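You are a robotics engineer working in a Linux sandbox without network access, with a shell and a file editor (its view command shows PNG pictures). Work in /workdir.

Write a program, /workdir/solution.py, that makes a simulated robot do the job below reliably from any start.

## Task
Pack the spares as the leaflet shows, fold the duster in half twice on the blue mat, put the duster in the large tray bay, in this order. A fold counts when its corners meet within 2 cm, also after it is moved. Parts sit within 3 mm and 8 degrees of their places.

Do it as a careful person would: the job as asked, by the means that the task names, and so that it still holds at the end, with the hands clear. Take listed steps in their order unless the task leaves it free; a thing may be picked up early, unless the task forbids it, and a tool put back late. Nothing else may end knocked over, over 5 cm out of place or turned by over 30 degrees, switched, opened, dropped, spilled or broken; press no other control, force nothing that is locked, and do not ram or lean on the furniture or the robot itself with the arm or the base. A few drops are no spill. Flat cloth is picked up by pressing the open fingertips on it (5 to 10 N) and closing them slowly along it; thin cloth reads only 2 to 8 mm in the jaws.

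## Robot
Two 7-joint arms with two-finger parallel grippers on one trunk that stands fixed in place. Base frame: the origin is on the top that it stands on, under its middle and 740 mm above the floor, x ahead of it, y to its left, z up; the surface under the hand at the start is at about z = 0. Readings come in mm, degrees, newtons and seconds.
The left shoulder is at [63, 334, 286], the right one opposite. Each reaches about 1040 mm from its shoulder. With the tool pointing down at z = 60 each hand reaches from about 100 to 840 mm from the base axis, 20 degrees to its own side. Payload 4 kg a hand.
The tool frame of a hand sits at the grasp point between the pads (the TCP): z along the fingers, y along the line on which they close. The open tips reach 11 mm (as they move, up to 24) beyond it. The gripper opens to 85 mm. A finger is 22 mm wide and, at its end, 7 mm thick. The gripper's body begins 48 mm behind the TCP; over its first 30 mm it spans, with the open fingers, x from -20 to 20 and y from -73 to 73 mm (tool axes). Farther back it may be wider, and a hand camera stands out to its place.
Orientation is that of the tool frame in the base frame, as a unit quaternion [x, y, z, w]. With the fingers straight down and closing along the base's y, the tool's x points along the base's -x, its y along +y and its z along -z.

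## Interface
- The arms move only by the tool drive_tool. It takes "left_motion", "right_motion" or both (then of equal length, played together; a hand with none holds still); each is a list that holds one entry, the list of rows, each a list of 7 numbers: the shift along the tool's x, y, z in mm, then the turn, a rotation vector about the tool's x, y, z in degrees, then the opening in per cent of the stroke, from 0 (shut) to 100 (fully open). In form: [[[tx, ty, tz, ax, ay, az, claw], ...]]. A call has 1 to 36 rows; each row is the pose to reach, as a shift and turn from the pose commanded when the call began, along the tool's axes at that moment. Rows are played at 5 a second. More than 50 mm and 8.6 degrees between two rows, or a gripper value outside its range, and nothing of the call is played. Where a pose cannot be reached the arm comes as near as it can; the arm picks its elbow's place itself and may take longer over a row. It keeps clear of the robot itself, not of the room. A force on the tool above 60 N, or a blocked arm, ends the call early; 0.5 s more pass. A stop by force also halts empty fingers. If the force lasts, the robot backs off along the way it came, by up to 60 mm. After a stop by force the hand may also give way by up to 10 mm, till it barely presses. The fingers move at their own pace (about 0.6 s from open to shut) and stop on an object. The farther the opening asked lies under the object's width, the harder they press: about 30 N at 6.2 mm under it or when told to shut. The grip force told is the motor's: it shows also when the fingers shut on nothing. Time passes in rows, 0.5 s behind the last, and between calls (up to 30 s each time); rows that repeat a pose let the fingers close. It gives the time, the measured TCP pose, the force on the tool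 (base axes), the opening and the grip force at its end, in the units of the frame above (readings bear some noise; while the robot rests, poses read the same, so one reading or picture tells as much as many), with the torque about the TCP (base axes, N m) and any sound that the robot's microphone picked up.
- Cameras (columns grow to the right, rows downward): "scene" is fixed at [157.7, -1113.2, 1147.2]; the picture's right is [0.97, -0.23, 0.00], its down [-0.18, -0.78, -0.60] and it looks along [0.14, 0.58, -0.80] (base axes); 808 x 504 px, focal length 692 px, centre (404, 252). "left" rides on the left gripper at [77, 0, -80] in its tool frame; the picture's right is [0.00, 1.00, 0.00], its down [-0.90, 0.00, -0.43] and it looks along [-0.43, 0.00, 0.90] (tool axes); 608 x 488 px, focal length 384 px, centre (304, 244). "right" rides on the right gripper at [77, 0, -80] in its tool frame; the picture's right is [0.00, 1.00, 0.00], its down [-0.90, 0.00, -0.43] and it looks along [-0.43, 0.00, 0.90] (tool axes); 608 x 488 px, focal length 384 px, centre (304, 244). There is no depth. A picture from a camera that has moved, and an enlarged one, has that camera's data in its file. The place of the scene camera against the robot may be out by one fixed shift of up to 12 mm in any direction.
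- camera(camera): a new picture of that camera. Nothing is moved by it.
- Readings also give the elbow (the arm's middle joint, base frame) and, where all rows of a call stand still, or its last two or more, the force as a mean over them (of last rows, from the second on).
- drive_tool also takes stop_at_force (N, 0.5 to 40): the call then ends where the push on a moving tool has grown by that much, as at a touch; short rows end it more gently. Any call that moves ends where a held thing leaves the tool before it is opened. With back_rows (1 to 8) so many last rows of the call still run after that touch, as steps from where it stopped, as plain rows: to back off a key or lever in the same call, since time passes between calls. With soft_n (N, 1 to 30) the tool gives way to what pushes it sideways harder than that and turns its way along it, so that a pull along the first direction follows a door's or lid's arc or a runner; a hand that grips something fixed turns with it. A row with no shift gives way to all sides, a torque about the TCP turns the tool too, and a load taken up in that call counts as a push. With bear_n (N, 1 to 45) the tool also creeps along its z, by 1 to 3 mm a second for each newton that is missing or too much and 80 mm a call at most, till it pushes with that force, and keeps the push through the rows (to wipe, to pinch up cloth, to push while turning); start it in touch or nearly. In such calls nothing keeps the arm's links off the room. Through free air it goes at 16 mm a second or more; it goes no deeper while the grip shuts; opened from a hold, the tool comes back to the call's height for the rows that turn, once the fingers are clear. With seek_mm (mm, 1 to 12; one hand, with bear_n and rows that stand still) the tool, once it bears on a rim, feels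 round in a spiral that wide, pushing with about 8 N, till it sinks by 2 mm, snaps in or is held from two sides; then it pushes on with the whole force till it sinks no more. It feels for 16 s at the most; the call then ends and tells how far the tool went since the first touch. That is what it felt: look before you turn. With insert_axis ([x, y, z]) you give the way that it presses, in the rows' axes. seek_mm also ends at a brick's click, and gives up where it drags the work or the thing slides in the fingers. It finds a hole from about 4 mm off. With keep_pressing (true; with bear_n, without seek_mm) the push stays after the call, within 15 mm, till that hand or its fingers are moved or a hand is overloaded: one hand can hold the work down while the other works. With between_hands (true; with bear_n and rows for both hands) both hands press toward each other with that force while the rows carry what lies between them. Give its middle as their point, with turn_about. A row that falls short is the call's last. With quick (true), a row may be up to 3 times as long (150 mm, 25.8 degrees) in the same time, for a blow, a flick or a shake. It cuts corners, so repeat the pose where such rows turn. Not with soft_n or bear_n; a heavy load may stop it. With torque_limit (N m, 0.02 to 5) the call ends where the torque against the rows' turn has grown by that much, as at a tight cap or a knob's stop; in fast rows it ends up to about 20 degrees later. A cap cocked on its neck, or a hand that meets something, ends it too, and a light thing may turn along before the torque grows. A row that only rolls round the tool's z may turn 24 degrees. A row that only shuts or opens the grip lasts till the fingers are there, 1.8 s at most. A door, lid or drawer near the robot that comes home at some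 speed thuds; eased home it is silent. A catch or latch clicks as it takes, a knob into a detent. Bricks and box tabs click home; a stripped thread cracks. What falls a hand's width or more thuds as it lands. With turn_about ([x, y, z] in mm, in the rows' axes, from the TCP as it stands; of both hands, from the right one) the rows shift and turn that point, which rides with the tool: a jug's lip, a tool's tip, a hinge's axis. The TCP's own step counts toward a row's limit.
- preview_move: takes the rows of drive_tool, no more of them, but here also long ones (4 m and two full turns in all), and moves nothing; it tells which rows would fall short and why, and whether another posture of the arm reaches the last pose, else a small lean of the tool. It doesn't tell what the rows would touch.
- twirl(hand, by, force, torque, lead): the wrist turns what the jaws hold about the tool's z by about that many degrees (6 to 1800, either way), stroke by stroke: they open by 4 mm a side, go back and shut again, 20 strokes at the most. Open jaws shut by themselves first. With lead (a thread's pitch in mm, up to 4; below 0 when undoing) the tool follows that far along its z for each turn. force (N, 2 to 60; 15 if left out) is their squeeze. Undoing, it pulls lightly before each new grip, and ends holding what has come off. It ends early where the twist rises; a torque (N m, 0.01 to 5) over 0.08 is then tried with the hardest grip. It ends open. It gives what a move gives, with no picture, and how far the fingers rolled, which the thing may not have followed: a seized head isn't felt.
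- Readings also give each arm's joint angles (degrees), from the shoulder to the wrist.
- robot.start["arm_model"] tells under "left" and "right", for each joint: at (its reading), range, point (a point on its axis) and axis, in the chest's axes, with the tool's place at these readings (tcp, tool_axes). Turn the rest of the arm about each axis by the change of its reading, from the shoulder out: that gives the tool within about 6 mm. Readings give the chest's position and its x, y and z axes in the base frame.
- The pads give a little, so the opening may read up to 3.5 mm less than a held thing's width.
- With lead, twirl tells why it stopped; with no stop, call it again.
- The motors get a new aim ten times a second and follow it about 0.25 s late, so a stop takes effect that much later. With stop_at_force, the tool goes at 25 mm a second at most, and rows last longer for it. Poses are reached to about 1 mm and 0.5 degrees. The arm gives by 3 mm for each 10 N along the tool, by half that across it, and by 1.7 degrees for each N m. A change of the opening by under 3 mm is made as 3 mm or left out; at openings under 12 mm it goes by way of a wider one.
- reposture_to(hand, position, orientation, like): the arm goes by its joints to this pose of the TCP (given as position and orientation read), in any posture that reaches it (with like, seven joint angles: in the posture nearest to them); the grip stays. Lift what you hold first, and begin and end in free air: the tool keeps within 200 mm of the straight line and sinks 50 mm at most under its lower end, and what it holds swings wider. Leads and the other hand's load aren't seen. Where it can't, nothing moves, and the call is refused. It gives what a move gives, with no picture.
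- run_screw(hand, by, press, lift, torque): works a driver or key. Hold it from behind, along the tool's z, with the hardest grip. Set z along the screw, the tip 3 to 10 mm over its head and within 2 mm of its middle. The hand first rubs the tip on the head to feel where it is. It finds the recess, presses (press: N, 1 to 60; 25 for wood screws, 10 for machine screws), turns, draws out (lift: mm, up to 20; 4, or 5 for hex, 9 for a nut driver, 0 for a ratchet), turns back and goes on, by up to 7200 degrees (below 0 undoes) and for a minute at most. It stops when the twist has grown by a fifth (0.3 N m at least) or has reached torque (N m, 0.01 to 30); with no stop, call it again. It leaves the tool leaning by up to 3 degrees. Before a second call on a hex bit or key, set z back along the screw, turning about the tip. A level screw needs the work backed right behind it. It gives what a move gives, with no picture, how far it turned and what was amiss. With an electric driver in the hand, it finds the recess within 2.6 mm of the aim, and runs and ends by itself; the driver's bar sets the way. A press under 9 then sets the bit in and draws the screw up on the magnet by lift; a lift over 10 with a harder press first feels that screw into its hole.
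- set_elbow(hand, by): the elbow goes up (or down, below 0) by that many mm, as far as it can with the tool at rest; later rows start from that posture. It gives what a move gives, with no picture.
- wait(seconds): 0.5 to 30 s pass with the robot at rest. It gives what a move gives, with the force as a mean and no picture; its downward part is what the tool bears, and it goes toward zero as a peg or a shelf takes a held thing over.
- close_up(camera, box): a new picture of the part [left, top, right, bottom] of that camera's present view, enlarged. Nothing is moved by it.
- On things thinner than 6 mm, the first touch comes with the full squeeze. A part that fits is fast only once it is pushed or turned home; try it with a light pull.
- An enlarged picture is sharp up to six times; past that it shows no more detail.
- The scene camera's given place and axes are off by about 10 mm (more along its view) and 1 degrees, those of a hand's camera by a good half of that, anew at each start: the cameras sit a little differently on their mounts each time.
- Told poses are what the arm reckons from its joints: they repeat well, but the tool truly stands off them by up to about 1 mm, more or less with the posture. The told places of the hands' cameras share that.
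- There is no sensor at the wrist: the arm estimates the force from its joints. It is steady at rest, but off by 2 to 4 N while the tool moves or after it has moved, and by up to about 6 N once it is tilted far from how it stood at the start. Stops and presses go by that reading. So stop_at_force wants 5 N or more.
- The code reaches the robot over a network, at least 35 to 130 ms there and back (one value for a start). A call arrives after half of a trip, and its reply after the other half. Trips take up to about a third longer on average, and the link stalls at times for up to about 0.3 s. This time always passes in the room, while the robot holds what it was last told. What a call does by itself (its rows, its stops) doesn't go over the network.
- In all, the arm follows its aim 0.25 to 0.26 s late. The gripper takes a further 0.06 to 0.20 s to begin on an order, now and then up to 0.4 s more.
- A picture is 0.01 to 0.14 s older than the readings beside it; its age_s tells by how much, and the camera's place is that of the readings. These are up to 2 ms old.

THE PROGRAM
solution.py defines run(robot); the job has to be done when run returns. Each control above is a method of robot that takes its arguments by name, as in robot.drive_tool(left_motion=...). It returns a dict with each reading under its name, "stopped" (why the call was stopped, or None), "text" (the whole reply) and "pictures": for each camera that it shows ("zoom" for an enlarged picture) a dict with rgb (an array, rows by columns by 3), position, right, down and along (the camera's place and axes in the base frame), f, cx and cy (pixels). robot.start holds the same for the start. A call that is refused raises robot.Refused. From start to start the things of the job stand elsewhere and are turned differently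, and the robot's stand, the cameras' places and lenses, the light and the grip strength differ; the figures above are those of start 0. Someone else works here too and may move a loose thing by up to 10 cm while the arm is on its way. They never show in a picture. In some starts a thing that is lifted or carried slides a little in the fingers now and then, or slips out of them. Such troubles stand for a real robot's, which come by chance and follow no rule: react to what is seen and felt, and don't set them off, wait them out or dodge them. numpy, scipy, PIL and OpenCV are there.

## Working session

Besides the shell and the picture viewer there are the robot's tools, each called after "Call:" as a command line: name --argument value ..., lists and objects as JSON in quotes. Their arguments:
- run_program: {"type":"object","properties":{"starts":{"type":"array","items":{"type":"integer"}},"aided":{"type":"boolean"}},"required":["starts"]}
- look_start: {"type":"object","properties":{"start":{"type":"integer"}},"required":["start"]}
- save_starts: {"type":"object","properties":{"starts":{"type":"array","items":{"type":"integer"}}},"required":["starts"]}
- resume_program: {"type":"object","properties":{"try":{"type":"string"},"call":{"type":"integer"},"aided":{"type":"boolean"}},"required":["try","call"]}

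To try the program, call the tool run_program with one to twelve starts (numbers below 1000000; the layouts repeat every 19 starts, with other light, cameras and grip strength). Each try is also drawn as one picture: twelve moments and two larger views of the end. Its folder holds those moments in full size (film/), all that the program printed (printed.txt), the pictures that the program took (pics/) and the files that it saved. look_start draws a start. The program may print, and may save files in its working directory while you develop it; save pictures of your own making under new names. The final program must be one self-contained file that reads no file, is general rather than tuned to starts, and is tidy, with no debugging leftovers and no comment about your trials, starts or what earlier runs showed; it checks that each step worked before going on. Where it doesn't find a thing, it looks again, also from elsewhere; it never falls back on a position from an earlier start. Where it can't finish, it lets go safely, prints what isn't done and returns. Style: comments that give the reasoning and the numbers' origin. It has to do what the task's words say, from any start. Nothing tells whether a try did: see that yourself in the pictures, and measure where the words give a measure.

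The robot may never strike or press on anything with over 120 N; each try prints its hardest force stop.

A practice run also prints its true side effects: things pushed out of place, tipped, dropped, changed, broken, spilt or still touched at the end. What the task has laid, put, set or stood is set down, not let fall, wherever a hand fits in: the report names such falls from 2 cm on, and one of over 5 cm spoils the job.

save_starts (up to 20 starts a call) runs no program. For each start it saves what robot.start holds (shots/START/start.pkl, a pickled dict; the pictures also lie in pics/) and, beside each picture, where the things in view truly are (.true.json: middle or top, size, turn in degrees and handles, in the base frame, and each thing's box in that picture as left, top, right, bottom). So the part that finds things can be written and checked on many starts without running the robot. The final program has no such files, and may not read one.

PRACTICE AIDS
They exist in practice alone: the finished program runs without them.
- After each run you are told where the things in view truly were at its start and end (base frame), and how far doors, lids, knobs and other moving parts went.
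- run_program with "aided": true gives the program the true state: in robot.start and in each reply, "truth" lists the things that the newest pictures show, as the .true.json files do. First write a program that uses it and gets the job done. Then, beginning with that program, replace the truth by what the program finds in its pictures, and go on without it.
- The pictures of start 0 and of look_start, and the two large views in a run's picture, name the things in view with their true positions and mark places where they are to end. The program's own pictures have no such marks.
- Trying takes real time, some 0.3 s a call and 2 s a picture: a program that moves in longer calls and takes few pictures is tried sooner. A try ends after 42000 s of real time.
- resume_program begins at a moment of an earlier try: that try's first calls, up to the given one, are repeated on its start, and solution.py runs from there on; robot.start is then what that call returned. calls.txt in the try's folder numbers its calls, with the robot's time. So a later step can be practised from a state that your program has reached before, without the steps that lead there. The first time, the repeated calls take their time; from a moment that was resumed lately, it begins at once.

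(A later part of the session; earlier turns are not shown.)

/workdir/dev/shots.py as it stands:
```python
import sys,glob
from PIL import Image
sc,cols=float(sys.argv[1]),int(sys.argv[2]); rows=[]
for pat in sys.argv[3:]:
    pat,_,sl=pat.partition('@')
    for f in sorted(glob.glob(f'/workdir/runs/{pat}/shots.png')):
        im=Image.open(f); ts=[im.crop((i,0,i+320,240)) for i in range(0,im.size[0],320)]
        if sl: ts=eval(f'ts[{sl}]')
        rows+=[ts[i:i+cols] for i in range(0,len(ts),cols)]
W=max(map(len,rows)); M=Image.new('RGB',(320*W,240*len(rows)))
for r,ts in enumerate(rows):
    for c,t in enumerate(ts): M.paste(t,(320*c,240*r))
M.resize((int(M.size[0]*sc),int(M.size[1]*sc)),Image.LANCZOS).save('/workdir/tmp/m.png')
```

```bash
cd /workdir; cat dev/src/f_outline.py; cat dev/ex.py; cat dev/dv.py; cat dev/cl.py
```

```text
# --------------------------------------------------------------------------- the duster's shape

class Corner:
    """A tip of the silhouette: where it is, the ways its two edges run, the angle between them, and
    how like a square corner of one flat layer it is (0 to 1). A place on a hem may stand in for the
    corner that lies `short` mm farther on."""

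    def __init__(self, place, edges, angle, clean, short=0.0):
        self.place, self.edges, self.angle, self.clean, self.short = place, edges, angle, clean, short


class Outline:
    """The duster's silhouette on the level z: `points` in the base frame, anticlockwise, a millimetre apart."""
    HALF = 400

    def __init__(self, view, z):
        self.view, self.frame = view, Frame(view.place, 0)
        cover = np.uint8(self.plan(view.colour("orange"), z) > 0.5)
        blobs = cv2.findContours(cv2.morphologyEx(cover, cv2.MORPH_OPEN, np.ones((3, 3), np.uint8)),
                                 cv2.RETR_EXTERNAL, cv2.CHAIN_APPROX_NONE)[0]
        blob = max(blobs, key=cv2.contourArea, default=None)
        self.area = 0.0 if blob is None else cv2.contourArea(blob)
        if self.area < 3500:   # the oil dropper has its colour too, but even a tight wad is larger
            self.area = 0.0
            return
        self.mask = cv2.drawContours(np.zeros_like(cover), [blob], 0, 1, -1) > 0
        ring = blob[:, 0, ::-1] - float(self.HALF)
        ring = ring if cv2.contourArea(np.float32(ring), oriented=True) > 0 else ring[::-1]
        ring = ndimage.gaussian_filter1d(ring, 1.2, axis=0, mode="wrap")
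        run = np.r_[0, np.cumsum(np.linalg.norm(np.diff(ring, axis=0), axis=1))]
        self.points = self.frame(*(np.interp(np.arange(run[-1]), run, x) for x in ring.T), z)
        self.middle = self.frame(*(np.argwhere(self.mask).mean(axis=0) - self.HALF), z)
        x, y = view.project(self.points).T
        # Shut fingers reach up to row 310 in the middle of the picture, their knuckles to row 420.
        self.whole = bool(np.all((abs(x - 304) < 298) & (y > 5) & (y < np.clip(250 + abs(x - 304), 304, 410))))
        # Where the cloth slopes, its nap shines pale; the edge of a layer casts a shadow.
        depth, light = (cv2.GaussianBlur(self.plan(image, z), (0, 0), 1.5) for image in (view.rg - view.bg, view.light))
        self.flat = self.mask & (depth > np.percentile(depth[self.mask], 85) - 0.22) & (np.hypot(*np.gradient(light)) < 0.02)

    def plan(self, image, z):
        return self.view.plan(image, self.frame, z, self.HALF, 1.0)

    def likeness(self, place, inward, angle, radius):
        """How well the cloth round `place` agrees with a flat wedge of that angle: overlap over union."""
        u, v = np.mgrid[-radius:radius + 1, -radius:radius + 1]
        near = np.hypot(u, v) < radius
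        wedge = near & (abs(wrap(bearing((u, v)) - inward)) < angle / 2)
        a, b = np.round(self.frame.local(place)).astype(int) + self.HALF
        mask, flat = (np.pad(m, radius)[a:a + len(u), b:b + len(u)] for m in (self.mask, self.flat))
        return (flat & wedge).sum() / (mask & near | wedge).sum()

    def corners(self):
        ahead, back = (np.roll(self.points, k, axis=0) - self.points for k in (-26, 26))
        angles = (bearing(back.T) - bearing(ahead.T)) % 360
        found = []
        for i in np.flatnonzero((angles == ndimage.minimum_filter1d(angles, 41, mode="wrap")) & (angles < 135)):
            ring = np.roll(self.points, -i, axis=0)
            found.append(Corner(ring[0], [unit(ring[40 * k] - ring[6 * k]) for k in (1, -1)], angles[i],
                                self.likeness(ring[0], bearing(ahead[i]) + angles[i] / 2, 90, 50)))
        return found

    def pairs(self):
        """Places that two hands might take: any two tips, or a clean corner and a place far along its hem.
        The corner at that hem's end is often doubled over, and only falls open if it is left free."""
        corners = self.corners()
        pairs = [(a, b) for a in corners for b in corners if a is not b]
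        for corner in (c for c in corners if c.clean > 0.6):
            ring = np.roll(self.points, -np.linalg.norm(self.points - corner.place, axis=1).argmin(), axis=0)
            for k in (1, -1):
                end, held = ring[240 * k % len(ring)], ring[220 * k % len(ring)]
                if np.linalg.norm(end - corner.place) > 232 and self.straight(corner.place, end):
                    back = unit(ring[190 * k] - end)
                    stand_in = Corner(end, [back], 180, self.likeness(held, bearing(back) - 90 * k, 180, 32), DUSTER - 240)
                    pairs += [(corner, stand_in), (stand_in, corner)]
        return pairs

    def straight(self, a, b):
        """Whether the silhouette runs straight from a to b."""
        along = a + np.linspace(0.1, 0.9, 17)[:, None] * (b - a)
        return np.linalg.norm(along[:, None] - self.points, axis=2).min(axis=1).max() < 12

    def edge(self, near, inward):
        """The place by `near` where a finger that comes along `inward` meets the silhouette."""
        way = Frame(near, bearing(inward))
        x, y = way.local(self.points).T
        met = x[(abs(y) < 11) & (abs(x) < 45)]
        return way(np.median(met) if len(met) else 0.0, 0, near[2])

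    def quad(self, yaw):
        """Corners of the four straight lines that fit it best, anticlockwise from the one nearest to yaw + 45."""
        centre, _, turn = cv2.minAreaRect(np.float32(self.points[:, :2]))
        lines = []
        for k in range(4):
            side = Frame(centre, yaw + wrap(turn - yaw, 90) + 90 * k)
            x, y = side.local(self.points).T
            on = self.points[(x > 0.5 * x.max()) & (abs(y) < 0.75 * abs(y).max()), :2]
            dx, dy, x0, y0 = cv2.fitLine(np.float32(on), cv2.DIST_L1, 0, 0.01, 0.001).ravel()
            lines.append((dy, -dx, dx * y0 - dy * x0))
        meets = np.cross(lines, np.roll(lines, -1, axis=0))
        return np.c_[meets[:, :2] / meets[:, 2:], np.full(4, self.points[0, 2])]

    def misfit(self, quad):
        """How far each corner of the quad is from the silhouette, and the silhouette at worst from its sides."""
        sides = np.float32(quad[:, :2])
        return (np.linalg.norm(quad[:, None] - self.points, axis=2).min(axis=1),
                max(abs(cv2.pointPolygonTest(sides, (float(x), float(y)), True)) for x, y, _ in self.points[::3]))


def layers_at(view, frame):
    """Of a stack that fills the quarter u, v < 0 of `frame`: the corner of its top layer, and the corner
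    that shows farthest from it, each as (u, v). The edge of a layer shows on the next one as a thin dark line."""
    half, step = 70, 0.5
    cover = np.uint8(view.plan(view.colour("orange"), frame, frame.centre[2] + 7, half, step) > 0.5)
    inner = np.float32(cv2.erode(cover, np.ones((7, 7), np.uint8)))
    light = view.plan(view.light + view.rg / 2, frame, frame.centre[2] + 7, half, step) * inner
    wide, fine = (cv2.GaussianBlur(light, (0, 0), s) / (cv2.GaussianBlur(inner, (0, 0), s) + 1e-6) for s in (5, 1))
    # Averaged along either hem, the line has no gaps where the layers touch, and the grain is down to 0.005.
    lines = np.max([ndimage.gaussian_filter((wide - fine) * inner, blur) for blur in ((9, 0), (0, 9))], axis=0)
    marks, _ = ndimage.label(lines > 0.019, np.ones((3, 3)))
    spans = np.array([0] + [np.hypot(a.stop - a.start, b.stop - b.start) * step for a, b in ndimage.find_objects(marks)])
    free = (cover > 0) & (spans[marks] < 18)
    # Rays from well inside end where the top layer does.
    ways, reach = np.array([heading(a)[:2] for a in np.arange(0, 91)]), np.arange(0, 100, step)
    cells = (-48 + ways[:, None] * reach[:, None] + half) / step
    ends = ndimage.median_filter(reach[ndimage.map_coordinates(free, cells.T, order=0).argmin(axis=0)], 5)
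    rim = -48 + ways * ends[:, None]
    cloth = np.argwhere(cover) * step - half
    top, tips = rim[rim.sum(axis=1).argmax()], cloth[(cloth @ [[1, 1, 0.4], [0.4, 1, 1]]).argmax(axis=0)]
    return top, tips[np.linalg.norm(tips - top, axis=1).argmax()]


def lengths(quad):
    """Of a quad's sides: far, left, near, right."""
    return np.linalg.norm(quad - np.roll(quad, -1, axis=0), axis=1)
"""dev: experiment helpers"""
import sys,os,re; sys.path.insert(0,'/workdir/dev')
import dv, cl, main, numpy as np, cv2
from main import *
from PIL import Image
def variant(vs,first):
    return vs[(int(re.search(r'runs/(\d+)_',os.getcwd()).group(1))-first)%len(vs)]
SHOTS=[]
def keep(im,text='',size=(320,240)):
    im=cv2.resize(np.clip(im,0,255).astype(np.uint8),size,interpolation=cv2.INTER_AREA)
    cv2.putText(im,text,(2,12),0,.45,(255,255,255),1,cv2.LINE_AA); SHOTS.append(im)
    Image.fromarray(np.hstack(SHOTS)).save('shots.png')
def zoom(b,hand,target,half,text=''):
    pic=b.robot.camera(camera=hand)['pictures'][hand] if not hasattr(b,'_v') else None
    v=View(pic,b.mount[hand]); x,y=v.project(target); s=half*v.f/np.linalg.norm(target-v.place)
    box=[int(max(x-s*4/3,0)),int(max(y-s,0)),int(min(x+s*4/3,607)),int(min(y+s,487))]
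    r=b.robot.close_up(camera=hand,box=box); keep(r['pictures']['zoom']['rgb'],text); return r
def truth(b,r=None):
    r=r or b.robot.camera(camera='scene')
    t=next((t for t in r.get('truth',[]) if t['name']=='duster'),None)
    if not t or 'own_corners' not in t: return None
    C=np.array(t['own_corners']); return np.c_[b.mat.local(C),C[:,2]]
def show(C): return 'none' if C is None else ' '.join(','.join(str(int(round(x))) for x in c) for c in C)+f' |{cl.spread_of(C):.0f}'
def setup(robot,run,call):
    b=dv.restore(robot,run,call); a=b.arms
    for h in HANDS: a.aim[h]=a.measured(h,135).but(gap=a.width(h) if a.width(h)>12 else 0)
    return b,Folder(b),a,b.mat
def hem_at(o,p,inward):
    f=Frame(p,bearing(inward)); x,y=f.local(o.points).T
    m=(abs(y)<11)&(abs(x)<45); return f(np.median(x[m]),0,CLOTH_TOP)
def shove2(b,hem,inward,yaw,G,roll,force,out=8,hand='right',step=4):
    a=b.arms; w=G+out; yaw=135+wrap(yaw-135)
    g=Pose.of_tips(hem+(G-w/2)*inward,yaw,roll*inward,w)
    way=heading(yaw)*np.sign(heading(yaw)@(SHOULDER[hand]-hem))
    for _ in range(3): g=Pose.of_tips(hem+(G-w/2)*inward,yaw,Pose(g.place,yaw,roll*inward).eased(hand,way).lean,w)
    a.go(**{hand:g.shifted(60*UP)}); a.go(15.,**{hand:g.shifted(12*UP)}); a.touch(hand,21)
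    gaps=[w,w,w,*np.arange(w-step,12.5,-step),0,0,0]
    a.play({hand:[a.aim[hand].shifted(inward*(w-max(x,8))/2).but(gap=x) for x in gaps]},bear_n=force)
    return g,w
def unshove(b,g,w,inward,hand='right'):
    a=b.arms; p=a.aim[hand]
    a.play({hand:[p.shifted(-inward*(x-4)/2+1*UP).but(gap=x) for x in (14,22,30,w)]}); a.lift(70,hand,step=15)
def top(F,p,text,h=330,hand='left'):
    F.bench.park('left' if hand=='right' else 'right')
    o=F.view_of(hand,p,h); keep(o.view.plan(o.view.rgb,Frame(p,F.mat.yaw+90),8,160,1)[40:280],text); return o
SV=[]
def side(b,p,text,k=1):
    if not SV: SV.append(View(b.robot.camera(camera='scene')['pictures']['scene']))
    x,y=SV[0].project(p)
    r=b.robot.close_up(camera='scene',box=[int(x-80*k),int(y-60*k),int(x+80*k),int(y+60*k)]); keep(r['pictures']['zoom']['rgb'],text); print(text,show(truth(b,r)),b.arms.width('right'))
def shove3(b,hem,inward,yaw,G,h,force,end=0,look=None,out=8,r0=None,hand='right'):
    """roll grows so that both tips stay down on a step of h mm"""
    a=b.arms; w=G+out; yaw=135+wrap(yaw-135)
    way=heading(yaw)*np.sign(heading(yaw)@(SHOULDER[hand]-hem))
    def pose(x):
        roll=r0 if r0 is not None else np.degrees(h/(max(x,14)+7)); tips=at_height(hem,MAT_TOP+h/2)+(G-max(x,8)/2)*inward
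        g=Pose.of_tips(tips,yaw,roll*inward,x)
        for _ in range(3): g=Pose.of_tips(tips,yaw,Pose(g.place,yaw,roll*inward).eased(hand,way).lean,x)
        return g
    g=pose(w)
    a.go(**{hand:g.shifted(60*UP)}); a.go(15.,**{hand:g.shifted(12*UP)}); a.touch(hand,21)
    gaps=[w,w,w,*np.arange(w-4,max(12.5,end),-4),end,end,end]
    parts=[gaps] if look is None else [[x for x in gaps if lo<=x<hi] for hi,lo in((99,36),(36,22),(22,13),(13,0))]
    for part in parts:
        dz=a.aim[hand].place[2]-pose(a.aim[hand].gap).place[2]
        a.play({hand:[pose(x).shifted(dz*UP) for x in part]},bear_n=force)
        if look: look(part[-1])
    return g,w
def pat(F,*ps,n=10,yaw=225,hand='right'):
    a=F.arms
    for p in ps:
        a.go(**{hand:F.reach(hand,at_height(p,45),yaw)}); a.go(10.,**{hand:F.reach(hand,at_height(p,12),yaw)}); a.touch(hand,14,n); a.lift(70,hand,step=20)
FLAT={0:75,13:122,4:159,6:129}
def corner_err(b,q):
    """true corners against the quad's: (du,dv outward-positive, z)"""
    C=truth(b)
    if C is None: return 'none'
    Q=b.mat.local(q); out=[]
    for k in range(4):
        i=np.linalg.norm(C[:,:2]-Q[k],axis=1).argmin(); s=np.sign(Q[k]-Q.mean(0))
        out.append(','.join(str(int(round(x))) for x in (*((C[i,:2]-Q[k])*s),C[i,2])))
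    return '  '.join(out)
def zooms(b,o,ps,half,hand='left',text=''):
    v=o.view
    for p in ps:
        x,y=v.project(p); s=half*v.f/np.linalg.norm(p-v.place)
        r=b.robot.close_up(camera=hand,box=[int(max(x-s*4/3,0)),int(max(y-s,0)),int(min(x+s*4/3,607)),int(min(y+s,487))]); keep(r['pictures']['zoom']['rgb'],text)
def snaps(b,k=1.0):
    """scene close-up + truth at each log(..., snap=1)"""
    def snap(text,v):
        if v!=1: keep(v.rgb[130:430,104:504],f'{dv.start_no()}'+text); return ''
        if not SV: SV.append(View(b.robot.camera(camera='scene')['pictures']['scene']))
        p=b.arms.measured('right').place.copy(); p[2]=max(p[2]-90,15); x,y=SV[0].project(p)
        r=b.robot.close_up(camera='scene',box=[int(x-80*k),int(y-60*k),int(x+80*k),int(y+60*k)]); keep(r['pictures']['zoom']['rgb'],f'{dv.start_no()}'+text)
        return show(truth(b,r))
    dv.SNAP[0]=snap
    _m=Folder.measure
    def measure(s,hand,place,height,*x,**y):
        o,q=_m(s,hand,place,height,*x,**y)
        c=q.mean(0); big=max(lengths(q))>200
        im=o.view.plan(o.view.rgb,Frame(c,s.mat.yaw-90),8,200 if big else 107,1.25 if big else 2/3)
        keep(im[40:280,::-1],f'{dv.start_no()} top'); return o,q
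    Folder.measure=measure
import sys,os,pickle,re; sys.path.insert(0,'/workdir/dev')
import numpy as np, importlib, main
importlib.reload(main)
np.set_printoptions(precision=1,suppress=True,linewidth=170)
def fmt(w):
    if isinstance(w,(float,np.floating)): return f'{w:.2f}'.rstrip('0').rstrip('.')
    return str(w)
LOG=[]; BENCH=[]
SNAP=[None]
def log(*w,show=False,snap=0):
    if snap and SNAP[0]: w=(*w,SNAP[0](w[0],snap))
    s=' '.join(map(fmt,w)); LOG.append(s)
    with open('log.txt','a') as f: f.write(f'[{CALLS[0]}] '+s+'\n')
    if (show and not QUIET) or VERBOSE: print(s)
    if BENCH and BENCH[0].tray is not None:
        b=BENCH[0]; pickle.dump(dict(mount=b.mount,white=b.white,tray=(b.tray.centre,b.tray.yaw),mat=b.mat and (b.mat.centre,b.mat.yaw)),open('bench.pkl','wb'))
VERBOSE=False; QUIET=False; CALLS=[0]
main.log=log
_init=main.Bench.__init__
class Counted:
    def __init__(s,r): s._r=r
    def __getattr__(s,k):
        a=getattr(s._r,k)
        if not callable(a) or k=='Refused': return a
        def f(*x,**y):
            CALLS[0]+=1; r=a(*x,**y)
            if 'left_joint angles' in r:
                with open('joints.txt','a') as fj: fj.write(f"{CALLS[0]} "+' | '.join(' '.join(f'{x:.0f}' for x in (*r[h+'_position'],))+' : '+' '.join(f'{x:.0f}' for x in r[h+'_joint angles']) for h in main.HANDS)+'\n')
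            if k=='drive_tool':
                st=r['stopped']; note=[]
                if st and 'as was asked' not in st: note.append(st[:150])
                for h in main.HANDS:
                    F=np.array(r[h+'_contact_force'])
                    if np.linalg.norm(F)>12: note.append(f'{h} F {F}')
                    if r[h+'_elbow'][2]<260: note.append(f"{h} elbow {r[h+'_elbow']}")
                note+=[f'{q}: {str(r[q])[:100]}' for q in r if not q.startswith(('stops so far','left_','right_','chest','time_s','text','truth','pictures','stopped','left joints allow','right joints allow'))]
                if note: log('  !!',*note)
            return r
        return f
def init(s,robot): _init(s,Counted(robot)); BENCH[:]=[s]
main.Bench.__init__=init
def start_no(): return int(re.search(r'start(\d+)',os.getcwd()).group(1))
def restore(robot,run,call=0):
    """Bench with the calibration of an earlier try, for resume_program"""
    b=main.Bench(robot); d=pickle.load(open(f'/workdir/runs/{run}/bench.pkl','rb')); CALLS[0]=call
    b.mount,b.white,b.tray=d['mount'],d['white'],main.Frame(*d['tray']); b.mat=d['mat'] and main.Frame(*d['mat'])
    return b
_play=main.Arms.play
def play(s,rows,**o):
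    ok=_play(s,rows,**o)
    if not ok and not s.now['stopped']: log('  !! short',*[(h[0],(s.measured(h).place-r[-1].place).round().tolist()) for h,r in rows.items()])
    return ok
main.Arms.play=play
"""dev: tiles of every duster outline with truth, choices"""
import sys; sys.path.insert(0,'/workdir/dev')
import dv, pickle, numpy as np, cv2; from dv import main
from main import *
from PIL import Image
TILES=[]; DATA=[]; TRUTH=[None]; MAT=[None]
def px(p):
    u,v=MAT[0].local(p).T; return np.stack([(290-v)*.5,(250-u)*.5],-1).round().astype(int)
def tile(view):
    m=MAT[0]; u,v=np.meshgrid(250-np.arange(230)*2.,290-np.arange(210)*2.,indexing='ij')
    if m.local(view.place)[0]>260: u=u+220; v=v-120
    q=view.project(m(u,v,5)).astype(np.float32)
    return np.ascontiguousarray(np.clip(cv2.remap(view.rgb,q[...,0],q[...,1],cv2.INTER_LINEAR),0,255).astype(np.uint8))
def save():
    if TILES: Image.fromarray(np.hstack(TILES)).save('tiles.png')
    pickle.dump(DATA,open('looks.pkl','wb'))
_look=Bench.look
def look(s,hand,pose=None):
    if pose is not None: s.arms.go(**{hand:pose})
    r=s.robot.camera(camera=hand); TRUTH[0]=next((t for t in r.get('truth',[]) if t['name']=='duster'),None)
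    return View(r['pictures'][hand],s.mount[hand],s.white[hand])
Bench.look=look
def spread_of(C): return max(np.linalg.norm(a-b) for a in C for b in C)
_view_of=Folder.view_of
_view_tail=Folder.view_tail
def view_of(s,hand=None,place=None,height=None):
    o=_view_of(s,hand,place,height) if hand else _view_tail(s); MAT[0]=s.mat; t=tile(o.view); T=TRUTH[0]; C=None
    if T and 'own_corners' in T:
        C=np.array(T['own_corners']); main.log(' truth',' '.join(','.join(str(int(round(x))) for x in c) for c in np.c_[s.mat.local(C),C[:,2]]),f'|{spread_of(C):.0f}',T['lies_open'])
        for p in px(C+(s.mat.u*-220+s.mat.v*120)*(s.mat.local(o.view.place)[0]>260)): cv2.circle(t,tuple(map(int,p)),2,(0,255,0),-1)
    cv2.putText(t,f"{dv.start_no()}:{dv.CALLS[0]} {o.area/729:.0f}%",(2,11),0,.4,(255,255,255),1,cv2.LINE_AA)
    TILES.append(t); DATA.append((dv.CALLS[0],C,T and T.get('lies_open'),list(s.sure),list(s.used))); save()
    return o
Folder.view_of=view_of; Folder.view_tail=view_of
_pinch=Folder.pinch
def pinch(s,grips,*a,**k):
    if TILES:
        for h,g in grips.items():
            c=g.place+g.turn.apply(22*UP); d=heading(g.yaw+90)*g.gap/2
            cv2.line(TILES[-1],*[tuple(map(int,px(c+k*d))) for k in(1,-1)],(0,255,255) if h=='left' else (255,0,255),1)
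        save()
    return _pinch(s,grips,*a,**k)
Folder.pinch=pinch
```

```bash
cd /workdir; cat dev/src/a_head.py dev/src/c_move.py dev/src/d_bench.py
```

```text
"""Pack the spares, fold the duster twice on the mat and lay it in the large tray bay.

Lengths are in mm and angles in degrees. Sizes of the things are their catalogue sizes;
where the things stand is always read from the pictures of the two hand cameras.
"""
import cv2
import numpy as np
from scipy import ndimage
from scipy.optimize import least_squares
from scipy.spatial.transform import Rotation

HANDS = ("left", "right")
UP = np.array([0.0, 0.0, 1.0])
STROKE = 85.0                              # full opening of the jaws
CAMERA_AT = np.array([77.0, 0.0, -80.0])   # hand camera in the tool frame
CAMERA_TILT = 25.5                         # its axis against the tool's: asin(0.43)
WRIST = 310.0                              # TCP to the centre of the wrist
SHOULDER = {"left": np.array([63.0, 334, 286]), "right": np.array([63.0, -334, 286])}
FOLDED_ARM = 262.0                         # least shoulder-to-wrist span the elbow allows

# The tray in its own frame: u along the rows of holders, v from the bay to the holders.
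TRAY_HALF = (113.0, 165.0)
TRAY_FLOOR, TRAY_RIM = 4.0, 24.0
BAY_CENTRE = (0.0, -64.0)
DIVIDER = 31.0                             # v of the wall between the bay and the holders
RING_TOP, RING_WALL = 20.0, 3.0
MAT_HALF, MAT_TOP = 190.0, 3.0
DUSTER = 270.0                             # side of the open duster


class Spare:
    """A part. `bands` are its stretches as (colour, width, (from height, to height)), the telling one
    first; `tips` is the height above its foot at which the fingertips hold it; `seat` is its holder
    in the tray frame and `holder` that holder's colour."""

    def __init__(self, name, size, height, bands, tips, seat, holder):
        self.name, self.size, self.height, self.bands = name, size, height, bands
        self.tips, self.seat, self.holder = tips, seat, holder
        self.colour, _, self.band = bands[0]
        self.boxy = size[0] != size[1]
        self.two_headed = bands[0][0] == bands[-1][0]   # both ends look alike from afar
        self.radius = np.hypot(*size) / 2 if self.boxy else size[0] / 2
        self.play = 1.0 if self.boxy else 1.5     # between it and its holder, each side
        self.skin, self.normals, self.paint = self.sample()
        self.colours = np.array([colour for colour, _, _ in bands])[self.paint]

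    def sample(self):
        """Some 300 evenly spread points of the surface, with their normals and their band's number."""
        x, y, z = grid = np.mgrid[-20:20, -20:20, -2:66] + 0.5
        solid = np.zeros(x.shape, int)
        for k, (_, width, (low, high)) in enumerate(self.bands):
            across = (abs(x) < width / 2) & (abs(y) < self.size[1] / 2) if self.boxy else np.hypot(x, y) < width / 2
            solid[across & (low < z) & (z < high)] = k + 1
        slope = -np.array(np.gradient(ndimage.gaussian_filter(np.float32(solid > 0), 1.0)))
        shell = np.flatnonzero((solid > 0) & ~ndimage.binary_erosion(solid > 0))
        chosen = np.random.default_rng(0).permutation(shell)[:300]
        normals = slope.reshape(3, -1).T[chosen]
        normals /= np.linalg.norm(normals, axis=1, keepdims=True) + 1e-9
        return grid.reshape(3, -1).T[chosen] + normals / 2, normals, solid.ravel()[chosen] - 1


def nozzle(colour, u):
    return Spare(colour + " nozzle", (18, 18), 46, ((colour, 18, (13, 31)), ("amber", 18, (0, 13))), 19, (u, 65), colour)


# In the order of the leaflet's steps 2 to 7, each with the holder that the leaflet shows.
SPARES = (
    Spare("oil dropper", (30, 30), 74, (("amber", 30, (1, 47)), ("amber", 23, (47, 52)), ("plain", 16, (52, 64))),
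          26, (-81, 129), "amber"),
    Spare("grease pot", (36, 36), 32, (("blue", 36, (24, 32)), ("plain", 34, (0, 24))), 20, (-27, 129), "blue"),
    Spare("test wire spool", (33, 33), 34, (("black", 33, (32, 34)), ("copper", 30, (2, 32)), ("black", 33, (0, 2))),
          20, (27, 129), "brown"),
    Spare("fuse pack", (36, 22), 32, (("plain", 36, (0, 32)),), 19, (81, 129), "bright"),
    Spare("spare sensor", (22, 22), 46, (("black", 22, (36, 46)), ("plain", 21, (0, 36))), 22, (81, 65), "black"),
    nozzle("green", 27), nozzle("yellow", -27), nozzle("red", -81),
)
RINGED = tuple(s for s in SPARES if s.holder in ("amber", "blue", "green", "yellow", "red"))   # these mark the tray


class Trouble(Exception):
    """A step that could not be finished."""


def heading(angle):
    a = np.radians(angle)
    return np.array([np.cos(a), np.sin(a), 0.0])


def bearing(d):
    return np.degrees(np.arctan2(d[1], d[0]))


def wrap(angle, period=360.0):
    return (angle + period / 2) % period - period / 2


def unit(d):
    return d / max(np.linalg.norm(d), 1e-9)


def at_height(p, z):
    return np.array([p[0], p[1], z], float)


class Frame:
    """A place and a turn on the table; calling it maps (u, v, z) to the base frame."""

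    def __init__(self, centre, yaw):
        self.centre, self.yaw = at_height(centre, 0), float(yaw)
        self.u, self.v = heading(yaw), heading(yaw + 90)

    def __call__(self, u, v, z=0.0):
        u, v, z = (np.asarray(x, float)[..., None] for x in (u, v, z))
        return self.centre + u * self.u + v * self.v + z * UP

    def local(self, p):
        d = np.asarray(p, float)[..., :2] - self.centre[:2]
        return np.stack([d @ self.u[:2], d @ self.v[:2]], -1)


# --------------------------------------------------------------------------- motion

def tip_length(gap):
    """How far the fingertips stand beyond the TCP: the linkage draws them back as the jaws open."""
    return float(np.interp(gap, (0, 20, 45, 60, STROKE), (24, 24, 21.5, 18, 11)))


class Pose:
    """A TCP pose. At yaw 0 the jaws close along the base's y, and the camera is always on the side
    yaw + 180. `lean` is a level vector: where the fingers point, and by how many degrees off plumb.
    The wrists can turn from yaw -30 to 300, so yaws are never wrapped."""

    def __init__(self, place, yaw, lean=np.zeros(3), gap=None):
        self.place, self.yaw, self.lean, self.gap = np.array(place, float), yaw, np.array(lean, float), gap

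    @property
    def turn(self):
        tip = Rotation.from_rotvec(np.cross(self.lean, UP), degrees=True)
        return tip * Rotation.from_euler("z", self.yaw, degrees=True) * Rotation.from_quat([0, 1, 0, 0])

    def but(self, **changes):
        return Pose(**{**vars(self), **changes})

    def shifted(self, d):
        return self.but(place=self.place + d)

    def toward(self, other, t):
        mix = [a + t * (b - a) for a, b in zip((self.place, self.yaw, self.lean), (other.place, other.yaw, other.lean))]
        return Pose(*mix, other.gap)

    def eased(self, hand, way=None):
        """Near its own foot the arm can't hold the tool plumb, as the elbow folds only so far. Lean the
        fingers toward `way` (by default toward the foot) until the wrist is far enough out."""
        way = unit(at_height(SHOULDER[hand] - self.place, 0)) if way is None else way
        for extra in np.arange(0, 45, 0.5):
            pose = self.but(lean=self.lean + extra * way)
            if np.linalg.norm(pose.place - pose.turn.apply(WRIST * UP) - SHOULDER[hand]) >= FOLDED_ARM:
                break
        return pose

    @staticmethod
    def of_tips(tips, yaw, lean, gap):
        """The pose that has the middle between the fingertips at `tips`."""
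        pose = Pose(tips, yaw, lean, gap)
        return pose.shifted(-pose.turn.apply(tip_length(gap) * UP))

    @staticmethod
    def looking(target, distance, yaw, slant=0.0, gap=0.0):
        """The pose whose camera looks at `target`, `slant` degrees off straight down."""
        pose = Pose(target, yaw, (CAMERA_TILT - slant) * heading(yaw + 180), gap)
        axis = np.array([-np.sin(np.radians(CAMERA_TILT)), 0, np.cos(np.radians(CAMERA_TILT))])
        return pose.shifted(-pose.turn.apply(distance * axis + CAMERA_AT))


class Arms:
    """Absolute moves on top of drive_tool, whose rows count from the pose last commanded."""

    def __init__(self, robot):
        self.robot, self.now = robot, robot.start
        self.aim, self.unsure = {}, set()
        for hand in HANDS:
            self.aim[hand] = self.measured(hand, 0.0).but(gap=min(self.width(hand), STROKE))

    def measured(self, hand, near=None):
        turn = Rotation.from_quat(self.now[hand + "_orientation"])
        axis = turn.apply(UP)
        lean = unit(at_height(axis, 0)) * np.degrees(np.arccos(np.clip(-axis[2], -1, 1)))
        yaw = bearing((Rotation.from_rotvec(np.cross(UP, lean), degrees=True) * turn).apply([-1, 0, 0]))
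        near = self.aim[hand].yaw if near is None else near
        gap = self.aim[hand].gap if hand in self.aim else None
        return Pose(self.now[hand + "_position"], near + wrap(yaw - near), lean, gap)

    def width(self, hand):
        return self.now[hand + "_gripper_width"]

    def force(self, hand):
        return np.array(self.now[hand + "_contact_force"], float)

    def motions(self, rows):
        """{hand: [Pose, ...]} as the robot takes it: along the tool's axes, from the pose last commanded."""
        motions = {}
        for hand, poses in rows.items():
            back = self.aim[hand].turn.inv()
            motions[hand + "_motion"] = [[
                [*back.apply(p.place - self.aim[hand].place).tolist(),
                 *(back * p.turn).as_rotvec(degrees=True).tolist(),
                 float(np.clip((p.gap or 0) / STROKE * 100, 0, 100))] for p in poses]]
        return motions

    def can(self, rows):
        """Whether the arms could pass through {hand: [Pose, ...]}, by the robot's own reckoning."""
        return "fall short" not in self.robot.preview_move(**self.motions(rows))["text"]

    def play(self, rows, **options):
        """Drive through {hand: [Pose, ...]}. True if every row was played and reached."""
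        for first in range(0, len(next(iter(rows.values()))), 36):
            chunk = {hand: poses[first:first + 36] for hand, poses in rows.items()}
            self.now = self.robot.drive_tool(**self.motions(chunk), **options)
            done = not self.now["stopped"]
            for hand, poses in chunk.items():
                self.aim[hand] = poses[-1]
                there = self.measured(hand)
                off = np.linalg.norm(there.place - poses[-1].place)
                twist = np.degrees((there.turn.inv() * poses[-1].turn).magnitude())
                loaded = np.linalg.norm(self.force(hand)) > 5
                # After a stop or a press the robot's aim is only roughly known, and a loaded arm gives:
                # take the reading for it, and once more when the hand is next in free air.
                if self.now["stopped"] or "bear_n" in options or off > 8 or twist > 3:
                    self.aim[hand] = there
                    self.unsure.add(hand)
                    done = done and ("bear_n" in options or (off < 15 and twist < 5))
                elif not loaded and (hand in self.unsure or off > 2.5 or twist > 1):
                    self.aim[hand] = there
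                    self.unsure.discard(hand)
            if not done:
                return False
        return True

    def go(self, step=45.0, ease=None, **ways):
        """Straight lines through the waypoints given as left= and right=, `step` mm a row. Other
        keywords go to drive_tool. A waypoint without a gap keeps the jaws as they are."""
        options = {k: ways.pop(k) for k in list(ways) if k not in HANDS}
        ways = {hand: way if isinstance(way, list) else [way] for hand, way in ways.items()}
        rows = {hand: [self.aim[hand]] for hand in ways}
        for goals in zip(*ways.values()):
            legs = {}
            for hand, goal in zip(ways, goals):
                start = rows[hand][-1]
                legs[hand] = start, goal.but(gap=start.gap if goal.gap is None else goal.gap).eased(hand, ease)
            # A row may turn by 8.6 degrees; 6.5 leaves room for the easing on the way.
            count = int(np.ceil(max(max(np.linalg.norm(a.place - b.place) / step,
                                        (abs(a.yaw - b.yaw) + np.linalg.norm(a.lean - b.lean)) / 6.5, 0.1)
                                    for a, b in legs.values())))
            while True:
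                new = {hand: [a] + [a.toward(b, k / count).eased(hand, ease) for k in range(1, count + 1)]
                       for hand, (a, b) in legs.items()}
                jerk = max((p.turn.inv() * q.turn).magnitude() for r in new.values() for p, q in zip(r, r[1:]))
                if np.degrees(jerk) < 8.3 or count > 100:
                    break
                count += 1 + count // 4
            for hand in ways:
                rows[hand] += new[hand][1:]
        return self.play({hand: r[1:] for hand, r in rows.items()}, **options)

    def reposture(self, hand, pose, joints):
        """Go there by the joints, into the posture nearest to these angles, if the robot finds a way."""
        try:
            self.now = self.robot.reposture_to(hand=hand, position=pose.place.tolist(),
                                               orientation=pose.turn.as_quat().tolist(), like=joints)
        except self.robot.Refused:
            return
        self.aim[hand] = self.measured(hand, pose.yaw)

    def settle(self, hand, pose):
        """Go there and take out what the joints' friction leaves over, about a millimetre."""
        self.go(30.0, **{hand: pose})
        for _ in range(2):
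            there = self.measured(hand)
            if np.linalg.norm((there.place - pose.place)[:2]) < 0.4:
                break
            self.aim[hand] = there
            self.go(**{hand: pose})

    def jaws(self, steps=1, **gaps):
        self.play({hand: [self.aim[hand].but(gap=self.aim[hand].gap + (gap - self.aim[hand].gap) * k / steps)
                          for k in range(1, steps + 1)] for hand, gap in gaps.items()})

    def lift(self, z, *hands, step=30.0):
        """Straight up to that height, for those of the hands that are lower."""
        ways = {h: self.aim[h].but(place=at_height(self.aim[h].place, z)) for h in hands if self.aim[h].place[2] < z}
        return self.go(step, **ways) if ways else True

    def touch(self, hand, depth, force=5.0):
        """Sink by `depth` at most, until something is felt. True if it was."""
        self.go(3.0, stop_at_force=force, **{hand: self.aim[hand].shifted(-depth * UP)})
        return "force" in (self.now["stopped"] or "")


# --------------------------------------------------------------------------- the bench

PARKED = {"left": Pose((220, 110, 330), 135), "right": Pose((420, -470, 330), 135)}
ELBOW_UP = {"left": [54, -5, 0, 107, 0, 78, -2], "right": [-21, 10, 0, 91, 0, 79, -21]}   # joints there, with the rolls at 0
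HOVER = 165.0   # TCP height from which what lies under the tool shows clear of the fingers and their load


class Bench:
    """The robot with what it has learnt about its cameras and the table."""

    def __init__(self, robot):
        self.robot, self.arms = robot, Arms(robot)
< truncated lines 311-348 >
...    return found

    def learn_tray(self):
        """Find the tray. Its grey floor tells the right camera's colour cast, its rings the true mount."""
        self.find_tray()
        # Near and far, turned and shifted: only so do a mount's shift and its twist come apart.
        views = [self.look("right", Pose(self.tray(u, v, z), self.tray.yaw + yaw)) for u, v, z, yaw in
                 ((-30, 30, 300, 180), (-20, 90, 170, 180), (-30, 70, 160, 265), (40, 110, 290, 265), (-30, 110, 170, 90))]
        floor = np.concatenate([view.plan(view.rgb, Frame(self.tray(u, -10), 0), TRAY_FLOOR, 16, 2).reshape(-1, 3)
                                for view in views for u in (-55, 55)])
        grey = np.median(floor[floor.min(axis=1) > 75], axis=0)   # not the fingers, nor outside the picture
        self.white["right"] = grey / grey[1]
        for view in views:
            view.set_white(self.white["right"])
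        for reach in (20, 5):
            seen = [s for view in views for s in self.rings(view, reach)]
            if len(seen) < 10:
                return False
            self.mount["right"], self.tray, miss = fit_mount(
                views, lambda tray: [view.project(tray(*spare.seat, (TRAY_FLOOR + RING_TOP) / 2)) - px for view, spare, px in seen],
                self.tray, self.mount["right"])
        log("calibrated right", self.mount["right"], len(seen), miss, self.tray.centre, self.tray.yaw)
        return miss < 0.6

    def learn_mat(self):
        """Find the mat, with its u toward the tray. Its blue and its edges calibrate the left camera."""
        for x, y in ((130, -110), (300, -100), (200, 50), (250, -220)):
            view = self.look("left", Pose.looking((x, y, 0), 480, 135))
            if (mat := view.mat()) is not None:
                break
        else:
            return False
        toward = bearing(self.tray.centre - mat.centre)
        self.mat = mat = Frame(mat.centre, toward + wrap(mat.yaw - toward, 90))
        blue = np.median(view.rgb[view.colour("mat") > 0.9], axis=0)
        self.white["left"] = blue / blue[1] / np.exp((-0.31, 0, 0.26))   # the mat's own colour under white light
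        views = [self.look("left", Pose.looking(mat(u, v), distance, mat.yaw + yaw, slant)) for u, v, distance, yaw, slant in
                 ((-40, 40, 480, 180, 0), (-110, 150, 240, 180, 25), (-70, 90, 330, 100, 20), (90, 110, 250, 180, 5), (20, 90, 400, 260, 10))]
        for reach in (25, 6):
            seen = [(view, k, view.mat_edge(Frame(self.mat.centre, self.mat.yaw + k), reach)) for view in views for k in (0, 90, 180, 270)]
            if sum(len(px) for _, _, px in seen) < 60:
                return False
            self.mount["left"], self.mat, miss = fit_mount(
                views, lambda mat: [(Frame(mat.centre, mat.yaw + k).local(view.hit(px, MAT_TOP))[:, 0] - MAT_HALF)
                                    * view.f / view.place[2] for view, k, px in seen], self.mat, self.mount["left"])
        log("calibrated left", self.mount["left"], sum(len(px) for _, _, px in seen), miss, self.mat.centre, self.mat.yaw, show=True)
        return miss < 0.6

    def get_bearings(self):
        self.arms.jaws(left=0, right=0)   # shut fingers hide least of the picture
        self.park("left")
        if not any(self.learn_tray() for _ in range(3)):
            raise Trouble("the right camera could not be calibrated on the tray's rings")
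        self.park("right")
        if not any(self.learn_mat() for _ in range(3)):
            raise Trouble("the blue mat was not found")
        self.park("left")
```

```bash
cd /workdir; ls runs | tr '\n' ' ' | cut -c1-2500; echo; python3 dev/shots.py 0.8 6 '05[34]_*'; cat runs/054*/printed.txt | head -30; ls runs/054*
```

```text
002_start13 003_start13 004_start13 005_start13 006_start13 007_start13 008_start13 009_start13 010_start13 011_start13 012_start13 013_start13 014_start13 015_start13 016_start13 017_start13 018_start13 019_start13 020_start13 021_start13 022_start13 023_start13 024_start13 025_start13 026_start13 027_start13 028_start13 029_start13 030_start13 031_start13 032_start13 033_start13 034_start13 035_start0 035_start14 035_start7 035_start9 036_start14 037_start0 037_start1 037_start14 037_start2 037_start3 037_start4 037_start5 037_start6 038_start2 038_start3 038_start4 039_start3 040_start2 040_start3 040_start4 041_start2 041_start3 041_start4 042_start2 042_start3 042_start4 043_start13 044_start13 045_start0 045_start13 045_start14 045_start6 046_start0 047_start0 047_start13 047_start14 047_start2 047_start4 047_start6 048_start6 049_start6 050_start6 051_start0 052_start0 053_start0 054_start0 055_start0 056_start0 057_start0 058_start0 059_start0 060_start0 061_start0 062_start4 063_start13 064_start13 065_start4 066_start13 067_start13 068_start13 069_start13 070_start13 071_start13 072_start13 073_start13 074_start0 075_start4 076_start6 077_start6 078_start6 079_start6 080_start4 081_start6 082_start4 083_start4 084_start4 085_start6 086_start4 087_start0 088_start4 089_start13 090_start0 091_start4 092_start6 093_start6 094_start4 

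raised 152,102,4 125,101,12 -106,111,7 -107,110,4 |260 3.9
152,102,4 126,103,12 -106,111,7 -107,110,4 |260
-110.35452213192664 126.19043666690675
astride 152,102,4 126,103,12 -106,111,7 -107,110,4 |260 56.3
shut 152,102,4 109,103,12 -81,119,8 -101,109,4 |253 8.1
half 125,106,4 81,107,13 -38,130,4 -62,114,4 |188 3.6
hang 35,108,8 32,108,57 2,128,65 18,109,39 |69 3.6
laid 29,109,4 47,112,9 45,135,13 21,113,20 |33 4.5
29,109,4 47,113,9 45,136,11 21,113,20 |34
bench.pkl
calls.txt
film
film.png
log.txt
looks.pkl
pics
printed.txt
shots.png
solution.py
tiles.png
```

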